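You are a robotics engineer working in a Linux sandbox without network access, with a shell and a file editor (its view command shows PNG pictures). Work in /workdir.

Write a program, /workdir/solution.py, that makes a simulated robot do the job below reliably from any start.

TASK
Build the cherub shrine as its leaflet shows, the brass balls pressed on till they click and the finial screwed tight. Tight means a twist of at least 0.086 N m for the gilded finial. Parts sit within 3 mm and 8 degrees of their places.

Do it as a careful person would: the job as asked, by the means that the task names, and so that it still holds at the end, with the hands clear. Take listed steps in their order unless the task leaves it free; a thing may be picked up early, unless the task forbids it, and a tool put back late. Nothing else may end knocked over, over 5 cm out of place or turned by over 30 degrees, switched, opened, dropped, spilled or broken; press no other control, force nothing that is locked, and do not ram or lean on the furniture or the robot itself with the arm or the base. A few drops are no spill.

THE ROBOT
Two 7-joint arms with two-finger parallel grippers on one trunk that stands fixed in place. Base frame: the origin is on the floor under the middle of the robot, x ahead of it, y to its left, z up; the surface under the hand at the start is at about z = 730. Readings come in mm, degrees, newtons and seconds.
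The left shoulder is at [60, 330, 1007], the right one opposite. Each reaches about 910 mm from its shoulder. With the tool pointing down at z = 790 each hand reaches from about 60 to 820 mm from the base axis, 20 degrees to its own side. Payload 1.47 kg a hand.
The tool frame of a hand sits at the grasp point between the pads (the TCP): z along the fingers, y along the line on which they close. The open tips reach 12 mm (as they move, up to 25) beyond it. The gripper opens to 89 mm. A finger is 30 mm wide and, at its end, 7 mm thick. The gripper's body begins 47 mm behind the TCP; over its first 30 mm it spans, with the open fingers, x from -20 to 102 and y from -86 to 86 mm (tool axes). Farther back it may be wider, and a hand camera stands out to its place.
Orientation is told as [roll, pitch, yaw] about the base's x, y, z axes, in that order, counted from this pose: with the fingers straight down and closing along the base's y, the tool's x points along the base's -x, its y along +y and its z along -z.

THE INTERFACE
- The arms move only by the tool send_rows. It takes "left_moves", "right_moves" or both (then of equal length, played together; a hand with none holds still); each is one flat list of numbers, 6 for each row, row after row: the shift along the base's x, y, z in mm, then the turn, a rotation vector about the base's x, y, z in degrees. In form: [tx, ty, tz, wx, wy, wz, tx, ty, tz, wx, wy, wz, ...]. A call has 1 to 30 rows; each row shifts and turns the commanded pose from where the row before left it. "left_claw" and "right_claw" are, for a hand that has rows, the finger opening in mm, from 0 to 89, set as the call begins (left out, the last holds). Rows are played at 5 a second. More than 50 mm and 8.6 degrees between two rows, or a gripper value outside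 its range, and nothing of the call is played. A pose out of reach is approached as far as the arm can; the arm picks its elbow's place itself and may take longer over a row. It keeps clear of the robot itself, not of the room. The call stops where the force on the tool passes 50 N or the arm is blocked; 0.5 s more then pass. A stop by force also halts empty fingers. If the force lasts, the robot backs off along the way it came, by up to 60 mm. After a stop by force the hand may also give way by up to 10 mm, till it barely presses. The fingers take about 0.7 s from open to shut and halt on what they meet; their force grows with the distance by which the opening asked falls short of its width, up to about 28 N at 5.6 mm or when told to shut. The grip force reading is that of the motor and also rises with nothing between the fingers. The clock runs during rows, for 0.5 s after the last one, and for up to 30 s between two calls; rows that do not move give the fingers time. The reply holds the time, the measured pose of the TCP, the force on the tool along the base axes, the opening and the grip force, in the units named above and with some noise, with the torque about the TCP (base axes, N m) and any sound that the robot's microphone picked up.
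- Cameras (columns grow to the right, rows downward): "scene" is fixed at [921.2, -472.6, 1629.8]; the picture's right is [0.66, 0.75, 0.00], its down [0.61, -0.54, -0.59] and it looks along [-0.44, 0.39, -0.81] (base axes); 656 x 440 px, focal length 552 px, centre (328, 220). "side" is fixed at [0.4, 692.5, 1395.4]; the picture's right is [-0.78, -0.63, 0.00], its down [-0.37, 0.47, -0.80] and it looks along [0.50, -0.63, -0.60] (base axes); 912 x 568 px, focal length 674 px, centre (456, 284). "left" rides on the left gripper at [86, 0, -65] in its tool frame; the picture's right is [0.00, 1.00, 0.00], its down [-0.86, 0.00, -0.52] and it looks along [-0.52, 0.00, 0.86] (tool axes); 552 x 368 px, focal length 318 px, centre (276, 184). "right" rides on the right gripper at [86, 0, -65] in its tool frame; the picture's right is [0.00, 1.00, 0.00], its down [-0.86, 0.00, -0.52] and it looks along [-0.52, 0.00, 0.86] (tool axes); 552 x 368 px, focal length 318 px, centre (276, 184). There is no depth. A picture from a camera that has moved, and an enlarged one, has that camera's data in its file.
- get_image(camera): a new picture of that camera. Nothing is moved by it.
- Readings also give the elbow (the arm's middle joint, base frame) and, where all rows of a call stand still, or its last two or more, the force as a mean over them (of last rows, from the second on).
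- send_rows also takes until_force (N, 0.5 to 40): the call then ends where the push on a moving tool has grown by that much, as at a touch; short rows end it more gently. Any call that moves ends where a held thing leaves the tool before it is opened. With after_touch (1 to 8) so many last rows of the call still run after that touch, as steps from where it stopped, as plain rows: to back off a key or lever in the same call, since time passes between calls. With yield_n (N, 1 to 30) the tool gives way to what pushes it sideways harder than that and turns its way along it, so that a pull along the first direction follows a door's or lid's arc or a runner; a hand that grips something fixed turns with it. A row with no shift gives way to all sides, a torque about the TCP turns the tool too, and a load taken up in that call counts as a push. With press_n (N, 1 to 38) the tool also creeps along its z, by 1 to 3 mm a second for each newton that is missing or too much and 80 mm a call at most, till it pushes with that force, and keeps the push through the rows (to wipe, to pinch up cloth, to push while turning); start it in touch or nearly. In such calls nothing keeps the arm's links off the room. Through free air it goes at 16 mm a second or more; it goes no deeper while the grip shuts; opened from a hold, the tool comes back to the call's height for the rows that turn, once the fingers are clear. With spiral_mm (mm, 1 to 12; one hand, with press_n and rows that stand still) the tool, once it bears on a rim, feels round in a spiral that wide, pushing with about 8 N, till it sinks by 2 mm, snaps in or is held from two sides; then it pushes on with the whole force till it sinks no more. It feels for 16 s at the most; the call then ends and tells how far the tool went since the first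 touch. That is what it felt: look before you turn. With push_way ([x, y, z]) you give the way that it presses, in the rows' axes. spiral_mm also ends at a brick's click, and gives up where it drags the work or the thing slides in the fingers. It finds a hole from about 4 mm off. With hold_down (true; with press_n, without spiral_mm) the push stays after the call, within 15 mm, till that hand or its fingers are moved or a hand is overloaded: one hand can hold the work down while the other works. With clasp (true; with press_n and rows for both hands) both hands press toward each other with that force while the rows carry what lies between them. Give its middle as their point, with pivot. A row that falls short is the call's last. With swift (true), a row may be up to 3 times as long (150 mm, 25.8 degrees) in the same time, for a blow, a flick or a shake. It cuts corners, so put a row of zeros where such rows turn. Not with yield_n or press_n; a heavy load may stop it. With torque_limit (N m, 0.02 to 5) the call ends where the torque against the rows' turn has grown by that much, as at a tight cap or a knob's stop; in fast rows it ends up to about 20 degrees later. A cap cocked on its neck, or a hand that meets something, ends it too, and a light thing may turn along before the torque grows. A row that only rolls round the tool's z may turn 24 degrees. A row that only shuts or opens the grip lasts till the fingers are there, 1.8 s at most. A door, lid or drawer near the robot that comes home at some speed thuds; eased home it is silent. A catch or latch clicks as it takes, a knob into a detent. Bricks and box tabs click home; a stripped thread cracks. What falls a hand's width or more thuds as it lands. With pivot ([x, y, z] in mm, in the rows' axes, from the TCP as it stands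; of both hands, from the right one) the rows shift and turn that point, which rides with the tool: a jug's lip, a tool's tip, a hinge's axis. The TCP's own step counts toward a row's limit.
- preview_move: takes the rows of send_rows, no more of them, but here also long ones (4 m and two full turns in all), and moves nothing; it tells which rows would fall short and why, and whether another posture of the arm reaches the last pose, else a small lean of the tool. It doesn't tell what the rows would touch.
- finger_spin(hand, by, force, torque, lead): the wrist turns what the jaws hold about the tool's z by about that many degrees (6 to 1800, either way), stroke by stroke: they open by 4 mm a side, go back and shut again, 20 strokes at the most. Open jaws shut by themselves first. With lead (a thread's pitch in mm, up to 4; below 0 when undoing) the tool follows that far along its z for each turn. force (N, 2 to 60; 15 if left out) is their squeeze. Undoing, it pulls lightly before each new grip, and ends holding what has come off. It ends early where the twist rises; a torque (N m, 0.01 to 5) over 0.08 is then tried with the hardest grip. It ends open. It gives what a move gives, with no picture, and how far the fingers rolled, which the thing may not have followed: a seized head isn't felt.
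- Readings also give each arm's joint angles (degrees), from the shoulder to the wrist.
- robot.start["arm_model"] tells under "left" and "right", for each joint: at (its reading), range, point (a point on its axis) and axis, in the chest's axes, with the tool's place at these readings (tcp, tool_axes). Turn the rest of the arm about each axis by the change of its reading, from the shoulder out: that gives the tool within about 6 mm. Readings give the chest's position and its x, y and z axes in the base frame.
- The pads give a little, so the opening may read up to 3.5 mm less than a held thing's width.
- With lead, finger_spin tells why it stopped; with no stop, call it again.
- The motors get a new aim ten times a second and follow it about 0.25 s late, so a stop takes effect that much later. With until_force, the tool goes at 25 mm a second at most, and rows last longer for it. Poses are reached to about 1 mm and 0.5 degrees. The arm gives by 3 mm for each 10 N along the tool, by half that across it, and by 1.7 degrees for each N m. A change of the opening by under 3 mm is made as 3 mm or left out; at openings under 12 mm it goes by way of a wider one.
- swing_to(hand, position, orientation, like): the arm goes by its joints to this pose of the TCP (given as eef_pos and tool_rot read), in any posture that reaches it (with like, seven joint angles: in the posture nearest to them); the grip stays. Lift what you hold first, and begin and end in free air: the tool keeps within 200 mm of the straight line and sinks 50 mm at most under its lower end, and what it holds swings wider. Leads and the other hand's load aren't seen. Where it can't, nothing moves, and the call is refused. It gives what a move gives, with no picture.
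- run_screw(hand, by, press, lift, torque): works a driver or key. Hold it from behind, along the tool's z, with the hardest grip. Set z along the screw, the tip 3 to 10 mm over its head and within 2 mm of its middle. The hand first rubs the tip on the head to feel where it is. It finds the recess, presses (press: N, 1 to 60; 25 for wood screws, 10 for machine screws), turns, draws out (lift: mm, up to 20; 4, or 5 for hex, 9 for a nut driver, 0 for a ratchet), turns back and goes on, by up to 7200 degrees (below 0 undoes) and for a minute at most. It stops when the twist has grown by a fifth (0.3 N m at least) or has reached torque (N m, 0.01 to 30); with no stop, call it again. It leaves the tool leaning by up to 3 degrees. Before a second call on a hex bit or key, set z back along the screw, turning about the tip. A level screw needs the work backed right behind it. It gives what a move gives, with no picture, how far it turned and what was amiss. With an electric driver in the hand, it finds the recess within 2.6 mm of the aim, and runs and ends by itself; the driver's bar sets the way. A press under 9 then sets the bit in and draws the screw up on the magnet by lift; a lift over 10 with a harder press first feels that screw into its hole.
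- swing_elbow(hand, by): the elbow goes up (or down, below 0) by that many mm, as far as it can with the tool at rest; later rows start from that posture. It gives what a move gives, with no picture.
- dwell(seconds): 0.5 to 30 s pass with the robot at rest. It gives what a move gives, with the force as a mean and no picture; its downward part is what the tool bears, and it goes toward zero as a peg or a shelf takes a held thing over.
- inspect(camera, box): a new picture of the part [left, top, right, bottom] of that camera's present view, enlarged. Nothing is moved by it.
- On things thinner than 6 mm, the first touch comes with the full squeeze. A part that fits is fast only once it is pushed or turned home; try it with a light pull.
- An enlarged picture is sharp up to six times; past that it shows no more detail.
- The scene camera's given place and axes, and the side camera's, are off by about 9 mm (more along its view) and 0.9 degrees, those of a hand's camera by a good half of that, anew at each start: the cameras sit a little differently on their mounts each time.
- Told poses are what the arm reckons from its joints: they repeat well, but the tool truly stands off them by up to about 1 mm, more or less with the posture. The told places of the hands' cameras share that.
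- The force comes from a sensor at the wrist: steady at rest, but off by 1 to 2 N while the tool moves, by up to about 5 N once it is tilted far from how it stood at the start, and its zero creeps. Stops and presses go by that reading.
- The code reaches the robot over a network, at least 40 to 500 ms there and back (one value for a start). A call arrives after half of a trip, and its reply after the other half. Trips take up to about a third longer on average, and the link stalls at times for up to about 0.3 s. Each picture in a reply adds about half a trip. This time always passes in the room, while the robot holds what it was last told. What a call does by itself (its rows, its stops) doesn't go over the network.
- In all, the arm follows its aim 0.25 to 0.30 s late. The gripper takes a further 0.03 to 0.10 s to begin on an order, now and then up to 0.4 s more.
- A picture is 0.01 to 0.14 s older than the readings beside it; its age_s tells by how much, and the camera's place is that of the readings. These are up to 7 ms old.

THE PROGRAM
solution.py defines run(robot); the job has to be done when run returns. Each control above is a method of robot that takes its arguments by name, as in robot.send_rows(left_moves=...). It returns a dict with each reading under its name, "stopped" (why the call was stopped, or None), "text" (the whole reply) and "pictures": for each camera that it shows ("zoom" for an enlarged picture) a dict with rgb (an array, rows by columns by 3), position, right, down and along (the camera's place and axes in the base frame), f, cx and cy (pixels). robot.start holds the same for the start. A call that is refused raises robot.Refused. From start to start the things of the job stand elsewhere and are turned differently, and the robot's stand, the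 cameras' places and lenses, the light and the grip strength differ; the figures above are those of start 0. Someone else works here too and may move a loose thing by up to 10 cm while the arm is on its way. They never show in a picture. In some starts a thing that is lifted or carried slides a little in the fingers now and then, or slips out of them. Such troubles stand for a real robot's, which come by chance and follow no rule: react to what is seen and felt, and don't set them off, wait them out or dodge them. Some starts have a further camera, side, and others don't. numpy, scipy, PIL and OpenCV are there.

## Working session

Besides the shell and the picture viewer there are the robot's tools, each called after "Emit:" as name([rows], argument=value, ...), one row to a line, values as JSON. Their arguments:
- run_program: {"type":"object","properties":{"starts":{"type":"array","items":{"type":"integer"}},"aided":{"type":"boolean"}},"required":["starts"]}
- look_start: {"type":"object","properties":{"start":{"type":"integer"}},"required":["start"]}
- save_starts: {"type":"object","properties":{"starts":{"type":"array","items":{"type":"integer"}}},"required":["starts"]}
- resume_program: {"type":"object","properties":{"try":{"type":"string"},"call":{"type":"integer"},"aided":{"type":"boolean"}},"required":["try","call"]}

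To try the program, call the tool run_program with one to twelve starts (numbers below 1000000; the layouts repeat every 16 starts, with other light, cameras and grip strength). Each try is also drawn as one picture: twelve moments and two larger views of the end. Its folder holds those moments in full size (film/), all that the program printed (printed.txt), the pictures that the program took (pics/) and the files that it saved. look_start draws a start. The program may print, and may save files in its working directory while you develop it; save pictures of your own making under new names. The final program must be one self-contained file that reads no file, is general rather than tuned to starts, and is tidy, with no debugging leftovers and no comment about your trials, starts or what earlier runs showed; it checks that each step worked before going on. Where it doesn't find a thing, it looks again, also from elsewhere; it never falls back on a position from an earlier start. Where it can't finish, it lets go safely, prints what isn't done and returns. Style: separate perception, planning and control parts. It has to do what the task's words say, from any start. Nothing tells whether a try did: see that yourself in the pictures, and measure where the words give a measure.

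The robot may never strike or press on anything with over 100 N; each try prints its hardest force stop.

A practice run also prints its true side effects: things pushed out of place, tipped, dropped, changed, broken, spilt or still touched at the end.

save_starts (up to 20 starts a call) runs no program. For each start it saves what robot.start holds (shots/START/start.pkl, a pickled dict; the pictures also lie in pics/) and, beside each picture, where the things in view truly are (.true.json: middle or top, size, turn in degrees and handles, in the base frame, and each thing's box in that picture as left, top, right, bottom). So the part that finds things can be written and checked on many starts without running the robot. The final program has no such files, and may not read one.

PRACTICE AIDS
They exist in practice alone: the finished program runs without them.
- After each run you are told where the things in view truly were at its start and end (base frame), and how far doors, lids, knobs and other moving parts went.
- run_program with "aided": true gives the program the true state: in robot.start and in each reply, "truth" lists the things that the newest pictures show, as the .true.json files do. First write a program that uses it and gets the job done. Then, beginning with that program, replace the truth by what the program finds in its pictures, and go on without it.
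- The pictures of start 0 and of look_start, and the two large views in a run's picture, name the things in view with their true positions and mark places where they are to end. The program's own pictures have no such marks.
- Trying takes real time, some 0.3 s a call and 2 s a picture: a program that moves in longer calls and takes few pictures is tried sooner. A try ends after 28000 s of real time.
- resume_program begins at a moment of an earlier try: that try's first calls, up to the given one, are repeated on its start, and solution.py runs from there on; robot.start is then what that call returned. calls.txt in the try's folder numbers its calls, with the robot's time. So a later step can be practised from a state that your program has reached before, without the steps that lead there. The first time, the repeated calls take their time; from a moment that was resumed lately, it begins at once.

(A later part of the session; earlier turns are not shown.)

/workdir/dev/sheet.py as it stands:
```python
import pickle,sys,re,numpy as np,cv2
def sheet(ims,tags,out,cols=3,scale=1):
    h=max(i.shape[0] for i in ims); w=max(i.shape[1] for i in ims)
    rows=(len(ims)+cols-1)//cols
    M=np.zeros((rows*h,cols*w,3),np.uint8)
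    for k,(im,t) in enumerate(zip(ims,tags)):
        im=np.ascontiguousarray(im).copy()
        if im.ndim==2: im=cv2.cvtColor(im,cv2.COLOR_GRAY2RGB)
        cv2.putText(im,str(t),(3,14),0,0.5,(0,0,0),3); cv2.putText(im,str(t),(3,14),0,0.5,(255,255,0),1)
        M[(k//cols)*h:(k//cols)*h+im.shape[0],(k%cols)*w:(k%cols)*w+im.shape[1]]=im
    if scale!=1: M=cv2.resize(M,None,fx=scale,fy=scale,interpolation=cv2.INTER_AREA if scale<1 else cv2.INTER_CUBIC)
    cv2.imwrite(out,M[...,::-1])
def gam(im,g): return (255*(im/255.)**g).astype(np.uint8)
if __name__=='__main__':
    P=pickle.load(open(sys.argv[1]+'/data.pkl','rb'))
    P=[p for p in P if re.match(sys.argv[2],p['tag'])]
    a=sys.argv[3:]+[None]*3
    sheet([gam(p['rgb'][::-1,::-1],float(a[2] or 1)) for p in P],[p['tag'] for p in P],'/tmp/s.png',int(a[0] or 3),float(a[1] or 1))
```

```bash
cd /workdir; cat src/00_head.py src/10_geometry.py src/20_kit.py
```

```text
"""Builds the cherub shrine in the order of its leaflet."""

import copy
import itertools
from dataclasses import dataclass, field, replace
from functools import cached_property, lru_cache

import cv2
import numpy as np
from scipy import ndimage
from scipy.spatial.transform import Rotation

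# ---------------------------------------------------------------------------
# Geometry. Poses are 4 x 4 matrices; lengths are in mm and angles in degrees.
# ---------------------------------------------------------------------------

UP = np.array([0.0, 0.0, 1.0])
inverse = np.linalg.inv


def length(vectors):
    return np.linalg.norm(vectors, axis=-1)


def unit(vectors):
    vectors = np.asarray(vectors, float)
    return vectors / (length(vectors)[..., None] + 1e-12)


def shift(x=0.0, y=0.0, z=0.0):
    pose = np.eye(4)
    pose[:3, 3] = x, y, z
    return pose


def turn(x=0.0, y=0.0, z=0.0):
    """The turn by a rotation vector."""
    pose = np.eye(4)
    pose[:3, :3] = cv2.Rodrigues(np.radians([x, y, z]))[0]
    return pose


def turn_between(start, end):
    """The rotation vector, in base axes, from one pose to another."""
    return Rotation.from_matrix(end[:3, :3] @ start[:3, :3].T).as_rotvec(degrees=True)


def turned(pose, vector, about=None):
    """The pose turned about a point (its own origin if none is given)."""
    about = pose[:3, 3] if about is None else about
    return shift(*about) @ turn(*vector) @ shift(*-about) @ pose


def angle_between(first, second):
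    return np.degrees(np.arccos(np.clip((unit(first) * unit(second)).sum(-1), -1, 1)))


def yaw_of(pose):
    return np.degrees(np.arctan2(pose[1, 0], pose[0, 0]))


def transform(pose, points):
    return np.asarray(points, float) @ pose[:3, :3].T + pose[:3, 3]


def interpolate(image, places):
    """Bilinear samples of an image at an array of (column, row) places."""
    count = places.size // 2
    grid = np.zeros((count // 256 + 1, 256, 2), np.float32)
    grid.reshape(-1, 2)[:count] = places.reshape(-1, 2)
    values = cv2.remap(image, grid, None, cv2.INTER_LINEAR, borderMode=cv2.BORDER_REPLICATE)
    return values.reshape(-1, *image.shape[2:])[:count].reshape(places.shape[:-1] + image.shape[2:])


def rectangle(width, depth, x=0.0, y=0.0):
    return np.array([(-1, -1), (1, -1), (1, 1), (-1, 1)]) * (width / 2, depth / 2) + (x, y)


def oval(width, depth, x=0.0, y=0.0, corners=24):
    angles = np.linspace(0, 2 * np.pi, corners, endpoint=False)
    return np.c_[x + width / 2 * np.cos(angles), y + depth / 2 * np.sin(angles)]


def arch(width, foot, top):
    angles = np.linspace(0, np.pi, 25)
    bow = np.c_[np.cos(angles), np.sin(angles) - 1] * width / 2 + (0, top)
    return np.r_[[(-width / 2, foot), (width / 2, foot)], bow]


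class Section:
    """A plane figure: an outline and holes, all given anticlockwise."""

    def __init__(self, outline, holes=()):
        loops = [np.array(outline, float)] + [np.array(hole, float)[::-1] for hole in holes]
        self.starts = np.concatenate(loops)
        self.ends = np.concatenate([np.roll(loop, -1, 0) for loop in loops])
        before = np.concatenate([np.roll(loop, 1, 0) for loop in loops])
        self.normals = unit(self.ends - self.starts)[:, ::-1] * (1, -1)
        self.normals_before = unit(self.starts - before)[:, ::-1] * (1, -1)
        self.low, self.high = self.starts.min(0) - 12, self.starts.max(0) + 12
        self.cell = (self.high - self.low).max() / 160

    @cached_property
    def _table(self):
        """On a grid: the signed distance and the way from the nearest point of the rim."""
        axes = [np.arange(a, b + self.cell, self.cell) for a, b in zip(self.low, self.high)]
        grid = axes[0] + 1j * axes[1][:, None]
        nearest, winding = np.full(grid.shape, 1e9 + 0j), 0.0
        for start, end in zip(self.starts @ (1, 1j), self.ends @ (1, 1j)):
            away = grid - start - np.clip(((grid - start) / (end - start)).real, 0, 1) * (end - start)
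            nearest = np.where(abs(away) < abs(nearest), away, nearest)
            winding = winding + np.angle((end - grid) * np.conj(start - grid))
        signed = np.where(winding > np.pi, -1, 1) * abs(nearest)
        return np.dstack([signed, nearest.real, nearest.imag]).astype(np.float32)

    def distance(self, places):
        inside = np.minimum(np.maximum(places, self.low), self.high)
        values = interpolate(self._table, (inside - self.low) / self.cell)
        away = places - inside + values[:, 1:]
        return np.where(values[:, 0] < 11, values[:, 0],
                        np.maximum(values[:, 0], np.hypot(away[:, 0], away[:, 1])))


class Prism:
    """A section drawn out along z.

    Like every solid it has `edges`, each with two ends and the normals of its two faces.
    """

    def __init__(self, outline, bottom, top, holes=(), pose=np.eye(4), drawn=True):
        self.section, self.bottom, self.top = Section(outline, holes), bottom, top
        self.pose, self.into, self.drawn = pose, inverse(pose), drawn
        section = self.section

        def at(places, z):
            return np.c_[places, np.full(len(places), z)]

        walls = at(section.normals, 0)
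        rims = [np.stack([at(section.starts, z), at(section.ends, z), walls, 0 * walls + UP * way], 1)
                for z, way in ((bottom, -1), (top, 1))]
        posts = np.stack([at(section.starts, bottom), at(section.starts, top), walls,
                          at(section.normals_before, 0)], 1)
        self.edges = np.concatenate(rims + [posts])

    def distance(self, points):
        points = transform(self.into, points)
        across = self.section.distance(points[:, :2])
        along = np.maximum(self.bottom - points[:, 2], points[:, 2] - self.top)
        return np.where((across > 0) & (along > 0), np.hypot(across, along), np.maximum(across, along))


class Lathe:
    """A profile of (radius, height) corners turned about z."""

    def __init__(self, profile, pose=np.eye(4), drawn=True, sides=36):
        self.section = section = Section(profile)
        self.pose, self.into, self.drawn = pose, inverse(pose), drawn

        def at(places, step):
            angles = (np.arange(sides)[:, None] + step) * 2 * np.pi / sides
            return np.stack([places[:, 0] * np.cos(angles), places[:, 0] * np.sin(angles),
                             places[:, 1] + 0 * angles], -1).reshape(-1, 3)

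        rings = np.stack([at(section.starts, 0), at(section.starts, 1),
                          at(section.normals, 0.5), at(section.normals_before, 0.5)], 1)
        ribs = np.stack([at(section.starts, 0), at(section.ends, 0),
                         at(section.normals, -0.5), at(section.normals, 0.5)], 1)
        edges = np.concatenate([rings, ribs])
        self.edges = edges[length(edges[:, :2, :2]).max(1) > 1e-6]

    def distance(self, points):
        points = transform(self.into, points)
        points[:, 1] = np.hypot(points[:, 0], points[:, 1])
        return self.section.distance(points[:, 1:])


def plate(outline, front, back, holes=(), drawn=True):
    """An upright prism: its outline is in (x, z) and it reaches from y = front to back."""
    return Prism(outline, -back, -front, holes, turn(x=90), drawn)


class Shape:
    """A rigid body made of solids."""

    def __init__(self, *solids):
        self.solids = solids
        placed = [solid.edges @ solid.pose[:3, :3].T + np.outer((1, 1, 0, 0), solid.pose[:3, 3])
                  for solid in solids]
        self.corners = np.concatenate(placed)[:, 0]
        self.edges = np.concatenate([edges for edges, solid in zip(placed, solids) if solid.drawn])
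        self.sharp = angle_between(self.edges[:, 2], self.edges[:, 3]) > 50
        self.low, self.high = self.corners.min(0), self.corners.max(0)
        self.middle = (self.low + self.high) / 2
        self.radius = length(self.corners - self.middle).max()
        self.hulls = [edges[:, 0] for edges in placed]

    def distance(self, points):
        return np.min([solid.distance(points) for solid in self.solids], axis=0)

    def contour(self, eye, count):
        """Evenly spread points on the edges that face an eye.

        Gives the points, the edges' directions, their outward normals and the points'
        spacing. What hides the points is not considered.
        """
        starts, ends, first, second = self.edges.transpose(1, 0, 2)
        sight = unit(eye - (starts + ends) / 2)
        facing = np.array([(first * sight).sum(1) > 0, (second * sight).sum(1) > 0])
        rim = facing[0] != facing[1]
        sizes = length(np.cross(ends - starts, sight)) * (rim | self.sharp & facing[0])
        run = np.cumsum(sizes)
        marks = (np.arange(count) + np.random.default_rng(0).random(count)) * run[-1] / count
        index = np.searchsorted(run, marks)
        along = (ends - starts)[index]
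        points = ends[index] - along * ((run[index] - marks) / sizes[index])[:, None]
        return points, unit(along), unit(first[index] + second[index]), run[-1] / count

    def hides(self, points, eye):
        """Which points this shape hides from an eye."""
        ways = unit(eye - points) + 1e-9
        spans = np.array([(self.low - points) / ways, (self.high - points) / ways])
        gone = np.maximum(spans.min(0).max(1), 0)
        limit = np.minimum(spans.max(0).min(1), length(eye - points))
        hidden = np.zeros(len(points), bool)
        live = np.flatnonzero(gone < limit)
        while len(live):
            room = self.distance(points[live] + ways[live] * gone[live, None])
            hidden[live] = room < 0
            gone[live] += room + np.minimum(0.5 + 0.2 * gone[live], 2.5)
            live = live[(room >= 0) & (gone[live] < limit[live])]
        return hidden


@dataclass(eq=False)
class Body:
    """A shape at a pose."""

    shape: Shape
    pose: np.ndarray

    @property
    def middle(self):
        return transform(self.pose, self.shape.middle)

    @property
    def corners(self):
        return transform(self.pose, self.shape.corners)

    @property
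    def bounds(self):
        half = abs(self.pose[:3, :3]) @ (self.shape.high - self.shape.low) / 2
        return self.middle - half, self.middle + half

    def distance(self, points, within=np.inf):
        """Signed distances; beyond `within` they are only lower bounds."""
        points = transform(inverse(self.pose), points)
        room = length(np.maximum(np.maximum(self.shape.low - points, points - self.shape.high), 0))
        near = room < within
        if near.any():
            room[near] = self.shape.distance(points[near])
        return room

    def hides(self, points, eye):
        if not (length(np.cross(unit(points - eye), self.middle - eye)) < self.shape.radius).any():
            return np.zeros(len(points), bool)
        into = inverse(self.pose)
        return self.shape.hides(transform(into, points), transform(into, eye))


def joined(bodies):
    """One shape made of several bodies."""
    solids = []
    for body in bodies:
        for solid in map(copy.copy, body.shape.solids):
            solid.pose = body.pose @ solid.pose
            solid.into = inverse(solid.pose)
            solids.append(solid)
    return Shape(*solids)
# ---------------------------------------------------------------------------
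# What is known beforehand: the gripper, the bench, the kit and its leaflet
# ---------------------------------------------------------------------------

DOWN = np.diag([-1.0, 1.0, -1.0, 1.0])
CAMERA = shift(86, 0, -65) @ turn(y=-31.1) @ turn(z=90)
WIDEST = 89.0
SIDES = (-1, 1)


def box(width, depth, bottom, top, x=0.0, y=0.0, **options):
    return Prism(rectangle(width, depth, x, y), bottom, top, **options)


def rod(radius, bottom, top, x=0.0, y=0.0):
    profile = [(0, bottom), (radius, bottom), (radius, top - 1.2), (radius - 1, top), (0, top)]
    return Lathe(profile, shift(x, y), sides=24)


def tip_reach(gap):
    """How far the fingertips reach beyond the TCP."""
    return np.sqrt(55 ** 2 - ((gap - 18) / 2) ** 2) - 30


def _finger():
    def layer(half_width, root, tip, corner, inner, outer):
        angles = np.linspace(0, np.pi / 2, 4)
        bend = corner * np.c_[np.cos(angles) - 1, np.sin(angles) - 1] + (half_width, tip)
        return plate(np.r_[[(-half_width, root), (half_width, root)], bend, bend[::-1] * (-1, 1)], inner, outer)

    exact = Shape(layer(14.7, -38.7, -1.33, 2.7, 0.2, 2), layer(16.05, -40.1, 0, 4, 2, 7.15),
                  layer(7.7, -48, -7.6, 6, 7.15, 14.27), box(24, 14, -60, -40.5, y=10, drawn=False))
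    return exact, Shape(box(33, 8, -41, 0.3, y=3.4), box(17, 8, -41, -7, y=10.5), box(32, 18, -60, -38, y=9))


FINGER, FINGER_HULL = _finger()


def fingers(gap, tool=np.eye(4), shape=FINGER_HULL):
    return [Body(shape, tool @ turn(z=angle) @ shift(0, gap / 2, tip_reach(gap))) for angle in (0, 180)]


@lru_cache
def hand_balls(gap):
    """Balls (x, y, z, radius) that cover the hand, the bulky ones with room to spare."""
    finger = [(x, 3.4, z, 3.6) for x in (-12.4, -6.2, 0, 6.2, 12.4) for z in (-3.6, -10)]
    finger += [(x, 3.4, z, 3.8) for x in (-12.4, 12.4) for z in (-17, -24, -31)]
    finger += [(0, 7.4, z, 7.4) for z in (-14, -23, -32)]
    finger += [(-8, 10, -44, 10), (8, 10, -44, 10), (0, 23, -57, 11), (0, 37, -68, 12), (0, 29, -84, 13)]
    finger = np.array(finger) + (0, gap / 2, tip_reach(max(gap - 10, 18)), 0)
    body = [(x, y, -62, 18) for x in (-11, 11) for y in (-36, -18, 0, 18, 36)]
    body += [(0, y, z, radius) for y in (-22, 22) for z, radius in ((-88, 36), (-116, 39), (-146, 42))]
    body += [(0, 0, -178, 56), (-43, 0, -92, 22), (-43, 0, -112, 22),
             (95, 0, -82, 24), (72, 0, -98, 13), (54, 0, -110, 13)]
    return np.r_[finger, finger * (1, -1, 1, 1), body]


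@dataclass
class Grip:
    """A place to hold a part. Unturned, the fingers point down and close along the part's y.

    `depths` are how far the fingertips may go past the centre, the best first.
    """

    centre: tuple
    width: float
    depths: tuple
    asides: tuple = (0,)
    turned: tuple = (0, 0, 0)
    cost: float = 0.0


@dataclass(eq=False)
class Kind:
    """A kind of part. Its origin is the middle of its underside and its front faces -y.

    `rests` are the turns in which it can lie still and `engagement` is how far it slides
    onto or into its seat.
    """

    name: str
    colour: str
    shape: Shape
    grips: tuple = ()
    engagement: float = 0.0
    rests: tuple = ((0, 0, 0),)
    round: bool = False
    reversible: bool = False


STANDING, LYING, ON_ITS_BACK, UPENDED = (0, 0, 0), (90, 0, 0), (-90, 0, 0), (180, 0, 0)

# The bench is told from the middle of its board's top, with x away from the robot.
TABLE_HEIGHT, BOARD_THICKNESS = 730.0, 12.0
BOARD = Kind("board", "board", Shape(box(330, 740, -BOARD_THICKNESS, 0)))
STANDS = Shape(box(24, 110, 0, 8, 130, -300), box(21.6, 49.6, 0, 9, 50, -290),
               *[box(19.6, 31.4, 0, 14, x, -145) for x in (50, 120)],
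               *[box(28, 28, 0, 12.5, -30, y) for y in (-262, -318)])
TABLE = Shape(box(820, 1190, -300, -BOARD_THICKNESS, 197, -100))
WALL = Shape(box(2400, 600, -300, 1200, 200, -995))
LEAFLET = Kind("leaflet", "print", Shape(
    Prism(rectangle(424, 3, 0, 1.5), 1.7, 304, pose=turn(x=-30)),
    Prism([(3, 0), (152, 0), (152, 258)], -210, 210, pose=turn(z=90) @ turn(x=90), drawn=False)))

RODS = [(70 * side, y) for y in (50, -10) for side in SIDES]
PINS = [(66 * side, -48) for side in SIDES]

PLINTH = Kind("plinth", "dark", Shape(
    box(190, 140, 0, 0.01), box(190, 140, 0, 10.6, drawn=False),
    box(188.1, 138.1, 11.6, 11.7, holes=[rectangle(184.25, 134.25)]),
    box(181.5, 131.5, 10, 19.6, drawn=False), box(181.5, 131.5, 19.6, 19.7, holes=[rectangle(37.8, 9.5, 0, -51.7)]),
    *[rod(2.3, 20, 70, *place) for place in RODS], *[rod(2.3, 20, 26.8, *place) for place in PINS]))

_HALF_LEG = [(2.8, 0), (10.05, 0), (10.45, 1), (10.45, 4), (8.45, 6), (9.85, 10.5)]
LEG = Kind("leg", "brass", Shape(Lathe(_HALF_LEG + [(10.45, 15)] + [(r, 30 - z) for r, z in _HALF_LEG[::-1]])),
           [Grip((0, 0, 18), 21, (13, 7), (0, -6, 6))], 51, (STANDING, LYING), round=True, reversible=True)

_LUG = [(-14, 12), (14, 12), (14, 22), (7, 27.5), (0, 29.5), (-7, 27.5), (-14, 22)]
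DECK = Kind("deck", "dark", Shape(
    box(164, 84, 0, 12, holes=[rectangle(98.5, 52, 0, 8), rectangle(95.4, 11.5, 0, -26)]
        + [oval(6.15, 6.15, x, y - 20) for x, y in RODS]),
    box(110, 76, 0, 4, drawn=False),
    *[Prism(_LUG, 72, 80, pose=turn(z=90 * side) @ turn(x=90)) for side in SIDES]),
    [Grip((0, 0, 7), 84, (5.5,), (0, -20, 20, -40, 40))]
    + [Grip((76 * side, 0, 21), 8, (7,), turned=(0, 0, 90), cost=12) for side in SIDES], 21)

CASE = Kind("timer case", "dark", Shape(
    plate(arch(93.2, 0, 121.5), -25, -24.99), plate(arch(81, 0, 116.6), 24.99, 25),
    *[plate(arch(93.2 - 12.2 * part, 0, 121.5 - 4.9 * part), -25, 50 * part - 25, drawn=False)
      for part in (0.25, 0.5, 0.75, 1)],
    *[box(28, 14, 81, 97, 56 * side, 4.2, holes=[rectangle(14.7, 6.7, 59.1 * side, 4.2)]) for side in SIDES],
    Lathe([(0, 119), (10, 119), (10, 123), (0, 123)]), rod(2.9, 123, 147.5)),
    [Grip((0, 0, 108), 50, (14,)), Grip((0, 0, 137), 6, (10, 5), turned=(0, 0, 90), cost=6),
     Grip((0, 15, 50), 84, (5,), turned=(0, 0, 90), cost=10)], 8, (STANDING, LYING, ON_ITS_BACK))

BALL = Kind("ball", "brass", Shape(Lathe(
    [(0, 10), (2.5, 10), (2.5, 1.2), (3.5, 0), (8, 0), (8, 0.8), (9.1, 5), (9.55, 8.7), (9.3, 12.8),
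     (7.1, 16.8), (3.7, 18.8), (0, 19.8)])),
    [Grip((0, 0, 9), 19, (7.5, 5), (0, -7, 7))], 9, (STANDING, LYING, UPENDED), round=True)

PANEL = Kind("cherub panel", "dark", Shape(
    plate(arch(93.4, 8, 131.5), 0.2, 3.2), box(94, 10, 0, 8), plate(oval(84, 72, 0, 48), -11, 0.2, drawn=False)),
    [Grip((0, 1.7, 127), 3, (4,), (0, -5, 5))], 8, (ON_ITS_BACK, LYING))

_WING = [(-6.7, 14), (6.5, 14), (16.3, 17.2), (21.6, 15.9), (24.6, 21.5), (32.1, 21.8), (33.1, 29.3),
         (42.5, 32.5), (42.5, 39.4), (51.6, 46.9), (48.2, 52.1), (57.6, 66.3), (38, 64.3), (18.5, 58.7),
         (4.2, 48.4), (-4.7, 31.5)]
WING = Kind("wing", "white", Shape(plate(np.add(_WING, (0, 0.8)), -2.8, 2.8), box(13.8, 6, 0, 14.8)),
            [Grip((12, 0, 37), 5.6, (12, 6))], 14, (LYING, ON_ITS_BACK))

COG = Kind("cog", "red", Shape(
    Lathe([(11, 0), (16.2, 0), (16.2, 2.9), (11, 2.9)]), Lathe([(3.27, 0), (8, 0), (8, 11), (7, 12), (3.27, 12)])),
    [Grip((0, 0, 8), 16, (4,), (0, -7, 7)), Grip((0, 0, 2), 37, (1.5,), cost=8)], 24.5, round=True)

FINIAL = Kind("finial", "brass", Shape(Lathe(
    [(0, 12), (3.2, 12), (3.2, 0), (12.2, 0), (12.8, 1.5), (12.8, 12.7), (4, 19.7), (5.5, 24), (1, 33.7), (0, 33.7)])),
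    [Grip((0, 0, 7), 25.6, (5.5,), (0, -6, 6, -11, 11))], 12, (STANDING, LYING), round=True)

CUP = Kind("cup", "brass", Shape(Lathe(
    [(0, 8), (2.7, 8), (2.7, 0), (11, 0), (11, 2), (7.5, 4), (7.5, 9), (11, 11), (11, 23), (8.3, 23), (7.4, 22),
     (7.4, 11.2), (0, 11.2)])),
    [Grip((0, 0, 17), 22, (9, 5), (0, -6, 6))], 7.5, (STANDING, LYING, UPENDED), round=True)

CANDLE = Kind("candle", "white", Shape(Lathe(
    [(0, 0), (7, 0), (7, 44.6), (4.7, 47.5), (0.5, 49.5), (0.5, 53.4), (0, 53.4)])),
    [Grip((0, 0, 32), 14, (13, 5), (0, -6, 6))], 12, (STANDING, LYING), round=True)

MEDALLION = Kind("medallion", "dark", Shape(
    plate(oval(55.7, 31.2, 0, 27.7, 40), -2.5, 2.5), box(35.8, 7.8, 0, 13.7),
    plate(oval(53, 29.6, 0, 27.7, 40), -2.6, -2.5, holes=[oval(49.3, 26.6, 0, 27.7, 40)])),
    [Grip((0, 0, 31), 5, (12, 6)), Grip((0, 0, 27.7), 56, (10, 5), (0, -8, 8), turned=(0, 0, 90), cost=3)],
    9, (LYING, ON_ITS_BACK))

SCATTERED = (LEG, BALL, CUP, FINIAL, CANDLE, COG)
IN_STANDS = [(PANEL, shift(130, -300) @ turn(z=-90)), (MEDALLION, shift(50, -290) @ turn(z=-90)),
             *[(WING, shift(x, -145, 0.4) @ turn(z=-90) @ turn(y=3)) for x in (50, 120)]]

# The leaflet's steps in their order: each part and its seat on the plinth.
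STEPS = [
    *[(LEG, shift(*place, 20)) for place in RODS],
    (DECK, shift(0, 20, 50)),
    *[(BALL, shift(*place, 62)) for place in RODS],
    (CASE, shift(0, 28, 54)),
    (PANEL, shift(0, -6, 54)),
    (WING, shift(59.1, 32.2, 137)),
    (WING, shift(-59.1, 32.2, 137) @ turn(z=180)),
    (COG, shift(0, 28, 177)),
    (FINIAL, shift(0, 28, 189)),
    *[(CUP, shift(*place, 20)) for place in PINS],
    *[(CANDLE, shift(*place, 31.2)) for place in PINS],
    (MEDALLION, shift(0, -51.7, 11)),
]
```

```bash
cd /workdir; cat src/30_fit.py src/35_find.py src/50_arm.py
```

```text
# ---------------------------------------------------------------------------
# Perception: fitting a shape's edges to pictures
# ---------------------------------------------------------------------------

OPPONENT = np.array([[0.33, 0.34, 0.33], [0.7, -0.7, 0.0], [0.4, 0.4, -0.8]], np.float32)


class View:
    """A picture with its camera.

    `doubt` is how far the camera may stand off its pose, and `cast` is the hue in which
    it shows the board.
    """

    def __init__(self, picture, pose, hiders=(), doubt=0.3, cast=(0, 0)):
        self.pose, self.hiders, self.doubt, self.cast = pose, list(hiders), doubt, cast
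        self.focal = picture["f"]
        self.centre = np.array([picture["cx"], picture["cy"]]) - 0.5
        self.rgb = np.ascontiguousarray(picture["rgb"])

    @property
    def eye(self):
        return self.pose[:3, 3]

    def project(self, points):
        local = (points - self.eye) @ self.pose[:3, :3]
        return self.centre + self.focal * local[..., :2] / np.maximum(local[..., 2:], 1e-3)

    def contains(self, points, border=3):
        pixels = self.project(points)
        return ((pixels > border) & (pixels < np.array(self.rgb.shape[1::-1]) - 1 - border)).all(-1)

    def pixel_size(self, point):
        return max((point - self.eye) @ self.pose[:3, 2], 60) / self.focal

    def on_level(self, pixels, z):
        """Where the rays through pixels meet a level plane."""
        rays = (pixels - self.centre) / self.focal @ self.pose[:3, :2].T + self.pose[:3, 2]
        return self.eye + rays * (z - self.eye[2]) / np.minimum(rays[..., 2:], -1e-3)

    def visible(self, points, bodies=()):
        seen = self.contains(points)
        for body in (*bodies, *self.hiders):
            if seen.any():
                seen[seen] = ~body.hides(points[seen], self.eye)
        return seen


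@lru_cache(maxsize=24)
def slopes_of(view, blur):
    """A view's colour gradients at one scale, and the gradient that counts as a faint edge."""
    smooth = cv2.GaussianBlur(cv2.transform(view.rgb.astype(np.float32), OPPONENT), (0, 0), blur)
    across, down = (cv2.Sobel(smooth, -1, *order, scale=blur / 3) for order in ((1, 0), (0, 1)))
    grain = np.percentile(length(across[::7, ::7]), 35)
    return across, down, 2 * grain + 0.02 * smooth[..., 0] + 0.4


class Trace:
    """A body's visible edges in one view, and the picture's edges beside them."""

    def __init__(self, body, view, hiders=(), count=300):
        self.view = view
        eye = transform(inverse(body.pose), view.eye)
        inside = view.contains(transform(body.pose, body.shape.contour(eye, 200)[0])).mean()
        points, ways, normals, self.spacing = body.shape.contour(eye, int(count / max(inside, 0.1)))
        lifted = transform(body.pose, points + 0.35 * normals)
        seen = view.visible(lifted, [body, *hiders])
        self.points, self.ways = points[seen], ways[seen]
        self.pixel = view.pixel_size(lifted[seen].mean(0) if seen.any() else body.middle)

    def search(self, pose, spread):
        """Finds the edges of the picture to both sides of each point."""
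        view = self.view
        self.spread = max(spread, 0.9 * self.pixel)
        self.origins = transform(pose, self.points)
        ways = self.ways @ pose[:3, :3].T
        self.sides = unit(np.cross(ways, self.origins - view.eye))
        pixels = view.project(self.origins)
        along = unit(view.project(self.origins + ways) - pixels).astype(np.float32)[:, None, None]
        step = max(self.spread / 6, 0.7 * self.pixel)
        half = int(3 * self.spread / step) + 2
        offsets = np.arange(-half, half + 1) * step
        places = pixels[:, None] + (view.project(self.origins + self.sides) - pixels)[:, None] * offsets[:, None]
        blur = 1.0 if step < 1.6 * self.pixel else 2.5
        across, down, faint = (interpolate(image, places) for image in slopes_of(view, blur))
        crossing = length(across * along[..., 1] - down * along[..., 0])
        skew = length(across * along[..., 0] + down * along[..., 1])
        before, here, after = crossing[:, :-2], crossing[:, 1:-1], crossing[:, 2:]
        peak = (here > before) & (here >= after)
        power = np.maximum(here ** 2 - 6 * skew[:, 1:-1] ** 2, 0) * peak
        self.quality = power / (here ** 2 + faint[:, 1:-1] ** 2)
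        self.pull = self.quality * np.sqrt(np.minimum(here / faint[:, 1:-1], 9))
        self.offsets = offsets[1:-1] + peak * step * (after - before) / (4 * here - 2 * (before + after) + 1e-6)

    def _nearness(self, pose):
        gone = ((transform(pose, self.points) - self.origins) * self.sides).sum(1)
        gaps = self.offsets - gone[:, None]
        return gaps, np.exp(-0.5 * (gaps / self.spread) ** 2)

    def misses(self, pose):
        """For each point: the way to its likely edge, and the trust in that."""
        gaps, nearness = self._nearness(pose)
        weights = nearness * self.pull
        total = weights.sum(1)
        return (weights * gaps).sum(1) / (total + 1e-9), total / (total + 0.4)

    def support(self, pose):
        """For each point: how well the picture has an edge there, from 0 to 1."""
        return (self._nearness(pose)[1] * self.quality).max(1, initial=0)


@dataclass
class Fit:
    """A fitted pose, the share of its edges that the pictures bear out, and their length."""

    pose: np.ndarray
    support: float
    extent: float

    @property
    def evidence(self):
        return (self.support - 0.35) * self.extent


def fit(body, views, slack, reach, hiders=(), axes=np.eye(4), count=300):
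    """Moves a body till its edges lie on those in the views.

    `slack` is how far it is expected to be off: three shifts and three turns about its
    middle, in `axes`. Edges are sought from about `reach` away.
    """
    frame = axes.copy()
    frame[:3, 3] = body.middle
    spreads = np.geomspace(max(reach, 0.3), 0.25, 2 + int(np.log2(max(reach, 0.3) / 0.25)))
    doubts = np.r_[slack, np.repeat([view.doubt for view in views], 3)]
    prior = 1 / np.maximum(doubts, 1e-4) ** 2
    state, pose, traces = np.zeros(len(prior)), body.pose, []
    for stage, spread in enumerate(spreads):
        if stage in (0, len(spreads) - 2):
            traces = [Trace(Body(body.shape, pose), view, hiders, count) for view in views]
        drifts = state[6:].reshape(-1, 3)
        for trace, drift in zip(traces, drifts):
            trace.search(shift(*drift) @ pose, spread)
        for _ in range(3):
            normal, pull = np.diag(prior), -prior * state
            for index, (trace, drift) in enumerate(zip(traces, drifts)):
                misses, trust = trace.misses(shift(*drift) @ pose)
                levers = np.radians(np.cross(trace.origins - frame[:3, 3], trace.sides))
                rows = np.c_[trace.sides @ frame[:3, :3], levers @ frame[:3, :3], trace.sides]
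                weighted = rows.T * trust / (2 * trace.spread ** 2)
                own = np.r_[:6, 6 + 3 * index:9 + 3 * index]
                normal[np.ix_(own, own)] += weighted @ rows
                pull[own] += weighted @ misses
            state += np.linalg.solve(normal, pull)
            pose = frame @ shift(*state[:3]) @ turn(*state[3:6]) @ inverse(frame) @ body.pose
    extent = sum(len(trace.points) * trace.spacing for trace in traces)
    borne = sum(trace.support(shift(*drift) @ pose).sum() * trace.spacing
                for trace, drift in zip(traces, state[6:].reshape(-1, 3)))
    return Fit(pose, borne / (extent + 2), extent)
# ---------------------------------------------------------------------------
# Perception: finding things by their colour and outline
# ---------------------------------------------------------------------------

TABLE_HUE = np.array([-0.245, -0.2])
COLOURS = ("table", "board", "brass", "red", "white", "dark", "print")


def hues_of(view):
    """How red, how yellow and how bright each pixel is, as logarithms."""
    red, green, blue = cv2.split(np.log(cv2.GaussianBlur(view.rgb.astype(np.float32), (0, 0), 1) + 8))
    return red - green, (red + green) / 2 - blue, np.maximum(red, green)


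def colour_cast(view):
    """The board's hue in a picture that shows much of it and of the table."""
    bins = np.linspace(-0.6, 0.8, 141)
    counts = ndimage.gaussian_filter(np.histogram2d(*map(np.ravel, hues_of(view)[:2]), bins)[0], 1.5)
    paired = counts * ndimage.shift(counts, -100 * TABLE_HUE, order=1)
    return bins[list(np.unravel_index(paired.argmax(), paired.shape))] + 0.005


@lru_cache(maxsize=64)
def colours_of(view):
    """For each pixel, one bit for each of the COLOURS that it has."""
    red, yellow, bright = hues_of(view)
    red, yellow = red - view.cast[0], yellow - view.cast[1]
    green, tan = red < -0.18, np.hypot(red, yellow) < 0.05
    ground = (bright + 0.2 * green)[green | tan]
    bright = bright - (np.percentile(ground[::9], 70) if len(ground) > 5000 else np.percentile(bright, 97))
    table, board = green & (bright > -1), tan & (bright > -0.7)
    cog = (red > 0.12) & (red > 0.55 * yellow)
    brass = (yellow > 0.15 - 0.2 * np.minimum(bright, 0)) & ~cog
    white = (yellow < -0.045) & (bright > -0.25) & ~green
    dark = ((bright < -0.65) | (yellow < -0.17) & (bright < -0.25)) & ~(table | brass | cog)
    masks = (table, board, brass, cog, white, dark, ~(table | board))
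    return sum(mask.astype(np.uint8) << bit for bit, mask in enumerate(masks))


class Carving:
    """For the points of a grid over the table: in what share of the views each has a colour.

    Views in which a known body covers the point are left out.
    """

    def __init__(self, views, bodies, low, high, cell):
        self.views, self.low, self.cell = views, np.array(low, float), cell
        self.size = tuple(int(cells) + 1 for cells in (high - self.low) / cell)
        self.grid = self.low + cell * np.dstack(np.meshgrid(*map(np.arange, self.size)))
        self._images = [cv2.merge([colours_of(view), self._cover(view, bodies)]) for view in views]
        self._layers = {}

    @staticmethod
    def _cover(view, bodies):
        """For each pixel, up to which height over the table a known body hides things."""
        cover = np.zeros(view.rgb.shape[:2], np.uint8)
        hulls = [transform(body.pose, hull) for body in (*bodies, *view.hiders) for hull in body.shape.hulls]
        for hull in sorted(hulls, key=lambda hull: hull[:, 2].max()):
            outline = cv2.convexHull(np.clip(view.project(hull), -9000, 9000).astype(np.int32))
            height = float(np.clip(hull[:, 2].max() - TABLE_HEIGHT, 0, 255))
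            cv2.fillConvexPoly(cover, outline, height)
            cv2.polylines(cover, [outline], True, height, 4)
        return cover

    def layer(self, colour, z):
        height = round((z - TABLE_HEIGHT) / (1.5 * self.cell)) * 1.5 * self.cell
        if (colour, height) not in self._layers:
            hits, seen = np.zeros((2, *self.size[::-1]), np.uint8)
            plane = np.array([(self.cell, 0, self.low[0]), (0, self.cell, self.low[1]),
                              (0, 0, TABLE_HEIGHT + height), (0, 0, 1)])
            for view, image in zip(self.views, self._images):
                lens = np.c_[view.focal * np.eye(3, 2), (*view.centre, 1)]
                colours, cover = cv2.split(cv2.warpPerspective(
                    image, lens @ inverse(view.pose)[:3] @ plane, self.size,
                    flags=cv2.INTER_NEAREST | cv2.WARP_INVERSE_MAP, borderValue=(0, 255)))
                free = cover <= int(np.clip(height - 2, 0, 254))
                seen += free
                hits += free & (colours >> COLOURS.index(colour))
            self._layers[colour, height] = hits / (seen + np.float32(0.2))
        return self._layers[colour, height]

    def share(self, colour, places, offsets):
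        """For each place, the mean share of a colour at offsets from it (their z is absolute)."""
        cells = np.rint((places + offsets[:, None, :2] - self.low) / self.cell).astype(int)
        cells = np.clip(cells, 0, np.subtract(self.size, 1)) @ (1, self.size[0])
        return np.mean([self.layer(colour, z).take(row) for z, row in zip(offsets[:, 2], cells)], axis=0)


def resting(kind, rest):
    """The pose of a part that rests on the plane z = 0, its middle over the origin."""
    body = Body(kind.shape, turn(*rest))
    return shift(*-body.middle[:2], -body.corners[:, 2].min()) @ body.pose


@lru_cache(maxsize=None)
def template(kind, rest):
    """Points on top of a resting part, and points in the air just beside it."""
    body = Body(kind.shape, resting(kind, rest))
    high = body.bounds[1]
    step = np.sqrt(high[0] * high[1]) / 5
    places = np.dstack(np.meshgrid(*[np.arange(-count, count + 1) * step for count in high[:2] // step + 3]))
    heights = np.arange(0.5, high[2])
    points = np.c_[np.repeat(places.reshape(-1, 2), len(heights), 0), np.tile(heights, places.size // 2)]
    tops = ((body.distance(points) < 0).reshape(*places.shape[:2], -1) * heights).max(-1)
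    away, nearest = ndimage.distance_transform_edt(tops == 0, return_indices=True)
    points = np.dstack([places, tops[tuple(nearest)]])
    return points[away == 0], points[(away > 0) & (away < 2)]


def distance_to(bodies, points):
    return np.min([body.distance(points, 30) for body in bodies], axis=0, initial=np.inf)


def proposals(carving, kind, levels, allowed, yaws=range(0, 360, 15)):
    """Poses at which a part would account for the colours seen, with scores up to 1.

    `allowed` tells for points on a level whether the part could rest there.
    """
    found = []
    for rest, level in itertools.product(kind.rests, levels):
        on, beside = template(kind, rest)
        seeds = cv2.dilate(carving.layer(kind.colour, level + np.median(on[:, 2])), None) > 0.45
        places = carving.grid[seeds]
        places = places[allowed(np.c_[places, np.full(len(places), level)])]
        if not len(places):
            continue
        for yaw in [0] if kind.round and rest in (STANDING, UPENDED) else yaws:
            pose = shift(z=level) @ turn(z=yaw)
            scores = (carving.share(kind.colour, places, transform(pose, on))
                      - 0.8 * carving.share(kind.colour, places, transform(pose, beside)))
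            while scores.max() > 0.25:
                place = places[scores.argmax()]
                found.append((scores.max(), Thing(kind.shape, shift(*place) @ pose @ resting(kind, rest), kind)))
                scores[length(places - place) < kind.shape.radius] = 0
    return found


@dataclass(eq=False)
class Thing(Body):
    """A body of a known kind."""

    kind: Kind

    def at(self, pose):
        return replace(self, pose=pose)

    def angle_to(self, pose):
        """By how much it is turned from a pose, as far as that can be told."""
        if not self.kind.round:
            return length(turn_between(self.pose, pose))
        angle = angle_between(self.pose[:3, 2], pose[:3, 2])
        return min(angle, 180 - angle) if self.kind.reversible else angle


def best_views(body, views, hiders, count):
    """The views that show most of a body, from different places."""
    points = body.corners[::len(body.shape.corners) // 40 + 1]
    points = body.middle + 0.8 * (points - body.middle)
    shares = [view.visible(points, hiders).mean() for view in views]
    ranked = sorted(zip(shares, views), key=lambda pair: -pair[0] ** 2 / pair[1].pixel_size(body.middle))
    return [view for share, view in ranked if share > 0.25][:count]


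def recognise(guesses, views, hiders, reach):
    """Fits each guess and gives the one that the edges bear out best, with its fit."""
    def fitted(thing, reach, views):
        swivel = np.degrees(reach / thing.shape.radius)
        lean = 0 if abs(thing.pose[2, 2]) > 0.999 else swivel / 2
        result = fit(thing, views, [reach, reach, 0.3, lean, lean, swivel], reach, hiders, count=160)
        return thing.at(result.pose), result

    rough = sorted((fitted(guess, reach, views) for guess in guesses), key=lambda pair: -pair[1].evidence)
    return max((fitted(thing, reach / 2, views) for thing, _ in rough[:2]), key=lambda pair: pair[1].evidence)


def find(proposed, views, bodies, reach, most=np.inf):
    """Tries proposals against the pictures' edges, the likeliest first, and gives the things found."""
    proposed = sorted(proposed, key=lambda pair: -pair[0])
    things = []
    while proposed and len(things) < most:
        top, first = proposed[0]
        here = [length((thing.middle - first.middle)[:2]) < 0.7 * first.shape.radius for _, thing in proposed]
        guesses = []
        for score, thing in itertools.compress(proposed, here):
            like = [guess for guess in guesses if guess.kind is thing.kind]
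            if score > 0.7 * top and len(like) < 4 and all(guess.angle_to(thing.pose) > 50 for guess in like):
                guesses.append(thing)
        proposed = [pair for pair, near in zip(proposed, here) if not near]
        hiders = [*bodies, *things]
        shown = best_views(first, views, hiders, 3 if first.shape.radius < 60 else 6)
        thing, result = recognise(guesses, shown, hiders, reach)
        DEBUG.append((top, thing, result, len(guesses), shown))
        if result.support > 0.4 and distance_to(things, thing.middle[None]) > 4:
            things.append(thing)
    return things
DEBUG=[]
# ---------------------------------------------------------------------------
# Planning: the arms' kinematics and the room that they need
# ---------------------------------------------------------------------------


def signed_angle(first, second, axis):
    return np.degrees(np.arctan2((np.cross(first, second) * axis).sum(-1), (first * second).sum(-1)))


def carried_balls(tools, balls):
    """Balls given in the tool's frame, as they stand at each of many tool poses."""
    placed = np.empty((len(tools), len(balls), 4))
    placed[..., :3] = balls[:, :3] @ tools[:, :3, :3].transpose(0, 2, 1) + tools[:, None, :3, 3]
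    placed[..., 3] = balls[:, 3]
    return placed


def clearance(balls, bodies, enough):
    """For each set of balls, the least room to any of the bodies, up to `enough`."""
    room = np.full(len(balls), float(enough))
    if not len(balls):
        return room
    flat = balls.reshape(-1, 4)
    x, y, z, radius = np.ascontiguousarray(flat.T)
    radius = radius + enough
    lows, highs = (x - radius, y - radius, z - radius), (x + radius, y + radius)
    for body in bodies:
        low, high = body.bounds
        near = np.flatnonzero((lows[2] < high[2]) & (lows[0] < high[0]) & (lows[1] < high[1])
                              & (highs[0] > low[0]) & (highs[1] > low[1]))
        if len(near):
            gaps = body.distance(flat[near, :3], radius[near]) - flat[near, 3]
            np.minimum.at(room, near // balls.shape[1], gaps)
    return room


class Arm:
    """One arm's kinematics. All methods work on many poses or postures at once."""

    FOLDED = np.array([[0, 0, 0, 180, 0, 0, 0]])

    def __init__(self, side, start):
        model = start["arm_model"][side]
        chest, tool = np.eye(4), np.eye(4)
        chest[:3] = np.c_[np.transpose(start["chest axes"]), start["chest position"]]
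        tool[:3] = np.c_[np.transpose(model["tool_axes"]), model["tcp"]]
        axes, points = unit(model["axis"]) @ chest[:3, :3].T, transform(chest, model["point"])
        self.side, self.limits = side, np.transpose(model["range"])
        self._given, self._tool = np.array(model["at"]), chest @ tool
        self._twists = np.zeros((7, 4, 4))
        self._twists[:, :3, :3] = np.cross(np.eye(3), axes[:, None])
        self._twists[:, :3, 3] = np.cross(points, axes)

        folded = np.concatenate(self._links(self.FOLDED))
        axes = np.einsum("jab,jb->ja", folded[:, :3, :3], axes)
        self.shoulder, elbow, wrist = (transform(folded[joint], points[joint]) for joint in (1, 3, 5))
        tool = folded[6] @ self._tool
        self._signs = np.sign(axes[range(7), (2, 1, 2, 1, 2, 1, 2)]) * (1, 1, 1, -1, -1, 1, -1)
        self._upper, self._lower, self._last = np.diff([self.shoulder, elbow, wrist, tool[:3, 3]], axis=0) @ (1, 0, 1j)
        self._roll = signed_angle(np.array([0, 1, 0]), tool[:3, 1], -UP)
        covers = {1: [(self.shoulder + (0, 0, z), 85) for z in (0, 100, 200)],
                  3: [(elbow, 95), (elbow + (70, 0, -50), 65), (wrist + (0, 0, 200), 65), (wrist + (0, 0, 120), 70)],
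                  4: [(wrist + (0, 40 * side, z), 52) for side in SIDES for z in (0, 60)],
                  5: [(wrist + (self._last.real, 0, z), 55) for z in (0, -35)]}
        self._covers = {joint: np.array([(*transform(inverse(folded[joint]), centre), radius)
                                         for centre, radius in balls]) for joint, balls in covers.items()}

    def _links(self, postures):
        angles = np.radians(postures - self._given).T[..., None, None]
        turns = (np.eye(4) + np.sin(angle) * twist + (1 - np.cos(angle)) * (twist @ twist)
                 for angle, twist in zip(angles, self._twists))
        return list(itertools.accumulate(turns, np.matmul))

    def tools(self, postures):
        return self._links(postures)[6] @ self._tool

    def balls(self, postures):
        links = self._links(postures)
        return np.concatenate([carried_balls(links[joint], balls) for joint, balls in self._covers.items()], 1)

    def postures(self, tools):
        """The postures with the elbow straight up that reach the poses, and how many
        degrees each keeps from the joints' limits, from full stretch and from a straight wrist."""
        along = tools[:, :3, 2]
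        root = tools[:, :3, 3] + self._last.imag * along - self.shoulder
        upper, lower = abs(self._upper), abs(self._lower)
        forearm = guess = unit(root - upper * UP)
        for _ in range(12):
            guess = unit(guess + 1.5 * forearm)
            wrist = root - self._last.real * unit(guess - along * (guess * along).sum(1)[:, None])
            outward = unit(wrist * (1, 1, 0))
            aim = length(wrist[:, :2]) + 1j * wrist[:, 2]
            bend = np.arccos(np.clip((abs(aim) ** 2 + upper ** 2 - lower ** 2) / (2 * upper * abs(aim)), -1, 1))
            elbow = upper * np.exp(1j * (np.angle(aim) + bend))
            rise = np.angle((aim - elbow) / self._lower)
            forearm = np.sin(rise)[:, None] * outward - np.cos(rise)[:, None] * UP
        lean, hinge = np.angle(elbow / self._upper, deg=True), np.cross(forearm, along)
        angles = np.c_[np.angle(outward @ (1, 1j, 0), deg=True), -lean, 0 * lean, np.degrees(rise) - lean,
                       signed_angle(np.cross(UP, outward), hinge, forearm), angle_between(forearm, along),
                       signed_angle(hinge, tools[:, :3, 1], along) - self._roll]
        postures = (self.FOLDED + angles * self._signs + 180) % 360 - 180
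        spare = np.c_[postures - self.limits[0], self.limits[1] - postures, 2 * np.degrees(bend), angles[:, 5] - 12]
        return postures, np.where(length(forearm - guess) < 0.01, spare.min(1), 0)
```

```bash
cd /workdir; cat dev/lib.py; cat dev/e4.py; cat /tmp/b.py
```

```text
import glob,sys,pickle,time,os
sys.path.insert(0,'/workdir/dev')
for _f in sorted(glob.glob('/workdir/src/*.py')): exec(compile(open(_f).read(),_f,'exec'))
from sheet import sheet,gam
np.set_printoptions(precision=2,suppress=True,linewidth=170)
def rectify(p,T,xr,yr,s,g=0.6,tick=10):
    X,Y=np.meshgrid(np.arange(xr[0],xr[1],1/s),np.arange(yr[1],yr[0],-1/s))
    W=transform(inverse(p['T'])@T,np.stack([X,Y,0*X],-1))
    uv=W[...,:2]/W[...,2:]*p['f']+[p['cx']-.5,p['cy']-.5]
    im=gam(cv2.remap(p['rgb'],uv.astype('f'),None,cv2.INTER_CUBIC),g); o=im.copy()
    for x in range(-1000,1000,tick):
        if xr[0]<x<xr[1]:
            u=int(round((x-xr[0])*s)); o[:,u]=(255,0,0) if x==0 else (0,255,255)
            if x%(2*tick)==0: cv2.putText(im,str(x),(u-8,im.shape[0]-3),0,.35,(255,0,0),1)
        if yr[0]<x<yr[1]:
            v=int(round((yr[1]-x)*s)); o[v]=(255,0,0) if x==0 else (0,255,255)
            if x%(2*tick)==0: cv2.putText(im,str(x),(0,v+3),0,.35,(255,0,0),1)
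    return cv2.addWeighted(im,.8,o,.2,0)
def told(p):
    T=np.eye(4); T[:3]=np.column_stack([p[k] for k in("right","down","along","position")]); return T
def vec(T): return np.r_[T[:3,3],turn_between(np.eye(4),T)]
def mat(x): return shift(*x[:3])@turn(*x[3:])
def load(s): return pickle.load(open(glob.glob(f'/workdir/runs/00[67]_start{s}/data.pkl')[0],'rb'))
def mkview(p,mount):
    T=told(p)@inverse(CAMERA); T[:3,3]=p['read'][p['cam']+'_eef_pos']
    v=View(p,T@mount,fingers(p['read'][p['cam']+'_finger_gap'],T)); v.tool=T; v.tag=p['tag']; v.cam=p['cam']; return v

def survey_data(s):
    M=pickle.load(open('/workdir/dev/mounts.pkl','rb')); D=load(s); V=[mkview(p,M[s,p['cam']]) for p in D['pics']]
    cast={v.cam:colour_cast(v) for v in V if v.tag=='over'}
    for v in V: v.cast=cast[v.cam]; v.doubt=.6
    return D,V

import pickle,time
def run(robot):
    R=dict(robot.start); arms={s:Arm(s,R) for s in('left','right')}; pics=[]; t0=time.time(); truth={}
    def call(n,**k):
        r=getattr(robot,n)(**k); R.update(r)
        for t in r.get('truth') or []: truth[t['name'],tuple(t['centre'])]=t
        if r.get('stopped'): print(n,r['stopped'])
        return r
    def pose(s):
        T=shift(*R[s+'_eef_pos']); T[:3,:3]=Rotation.from_euler('xyz',R[s+'_tool_rot'],degrees=True).as_matrix(); return T@DOWN
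    def swing(s,T):
        q,sp=arms[s].postures(T[None]); q0=np.array(R[s+'_joint angles']); t=R['time_s']
        if sp[0]<3: print('unreach',s,T[:3,3]); return False
        call('swing_to',hand=s,position=T[:3,3].tolist(),orientation=Rotation.from_matrix((T@DOWN)[:3,:3]).as_euler('xyz',degrees=True).tolist(),like=q[0].tolist())
        log.append(('swing',abs(q[0]-q0).max(),R['time_s']-t,(pose(s)-T)[:3,3],turn_between(T,pose(s)),np.array(R[s+'_joint angles'])-q[0])); return True
    def rows(goals,claw=None):
        d={s:np.r_[(T-pose(s))[:3,3],turn_between(pose(s),T)] for s,T in goals.items()}
        n=int(max(max(length(v[:3])/48,length(v[3:])/8) for v in d.values()))+1
        call('send_rows',**{s+'_moves':(v/n).tolist()*n for s,v in d.items()},**({} if claw is None else {s+'_claw':claw for s in d}))
    def pic(s,tag,box=None):
        p=dict(call('inspect',camera=s,box=box)['pictures']['zoom'] if box else call('get_image',camera=s)['pictures'][s])
        p.update(tag=tag,cam=s,box=box,read={k:v for k,v in R.items() if k not in('pictures','text','truth','arm_model')}); pics.append(p)
    def claw(g): call('send_rows',left_moves=[0.]*12,right_moves=[0.]*12,left_claw=g,right_claw=g)
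    log=[]; sg=dict(left=1,right=-1)
    pan=[t for t in robot.start['truth'] if t['name']=='cherub panel'][0]['centre']; bx,by=pan[0]-127,pan[1]+300
    pl=[t for t in robot.start['truth'] if t['name']=='black plinth'][0]['centre']
    try:
        for s in arms: swing(s,shift(400,170*sg[s],1180)@DOWN@turn(y=-40))
        for g,box in((60,[96,128,456,368]),(25,[166,221,386,368])):
            claw(g)
            for s in arms: pic(s,'fing%d'%g,box)
        rows({s:shift(330,170*sg[s],1180)@DOWN for s in arms},0); claw(0)
        for s in arms: pic(s,'over')
        def cam(x,y,lean):
            T=turn(z=180)@DOWN@turn(y=31+lean); T[:3,3]=np.array([x,y,1150])-T[:3,:3]@CAMERA[:3,3]; return T
        for i,(x,lean,yl,yr) in enumerate([(-110,8,120,-350),(-110,8,370,-120),(130,-5,370,-120),(130,-5,120,-340)]):
            if i<2: lean=np.degrees(np.arctan2(bx-60-max(bx+x,400),410))
            G={'left':cam(max(bx+x,400),by+yl,lean),'right':cam(max(bx+x,400),by+yr,lean)}
            if i==0:
                for s in('right','left'): swing(s,G[s])
            else: rows(G)
            claw(0)
            for s in arms:
                for k,box in enumerate([[0,0,288,192],[264,0,552,192],[0,176,288,368],[264,176,552,368]]): pic(s,'sv%d%s%d'%(i,s[0],k),box)
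        park={s:shift(300,370*sg[s],1130)@turn(z=180)@DOWN for s in arms}
        claw(89)
        for s in arms: swing(s,park[s])
        for s in arms:
            for k,yaw in enumerate((180,270,90,0)):
                T=shift(pl[0]-30,pl[1],945)@turn(z=yaw*sg[s])@DOWN@shift(x=40)
                if swing(s,T): call('dwell',seconds=.5); pic(s,'pl%d'%k,[92,40,460,285])
            swing(s,park[s])
    finally: pickle.dump(dict(pics=pics,log=log,truth=list(truth.values()),start={k:v for k,v in robot.start.items() if k!='pictures'}),open('data.pkl','wb'))
    print('real',time.time()-t0,R['time_s'])
from lib import *
from pm import draw
ims=[];tags=[]
for s in range(16,32):
    D,V=survey_data(s); t0=time.time()
    over=[v for v in V if v.tag=='over']; sv=[v for v in V if v.tag[:2]=='sv']
    anyw=lambda p:np.ones(len(p),bool)
    c=Carving(over,[],(100,-800),(1200,800),10)
    board=find(proposals(c,BOARD,[730],anyw,range(-20,21,4)),over,[],8,1)[0]; t1=time.time(); d1=DEBUG[-1]
    c=Carving(over+sv,[],(500,-700),(1300,700),8)
    leaf=find(proposals(c,LEAFLET,[730],lambda p:(abs(transform(inverse(board.pose),p)-(340,0,0))<(110,300,99)).all(1),range(-120,-59,4)),over+sv,[],6,1); d2=DEBUG[-1]
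    pan=[t for t in D['truth'] if 'panel' in t['name']][0]
    print(s,transform(inverse(board.pose),pan['centre']),'%.2f %.2f'%(d1[0],d1[2].support),'leaf',(inverse(board.pose)@d2[1].pose)[:3,3],'%.1f %.2f %.2f'%(yaw_of(d2[1].pose),d2[0],d2[2].support),'%.1f %.1f'%(t1-t0,time.time()-t1))
    ims.append(draw(over[0],[board]+leaf)); tags.append(s)
sheet(ims,tags,'/tmp/s.png',4,.8)
```

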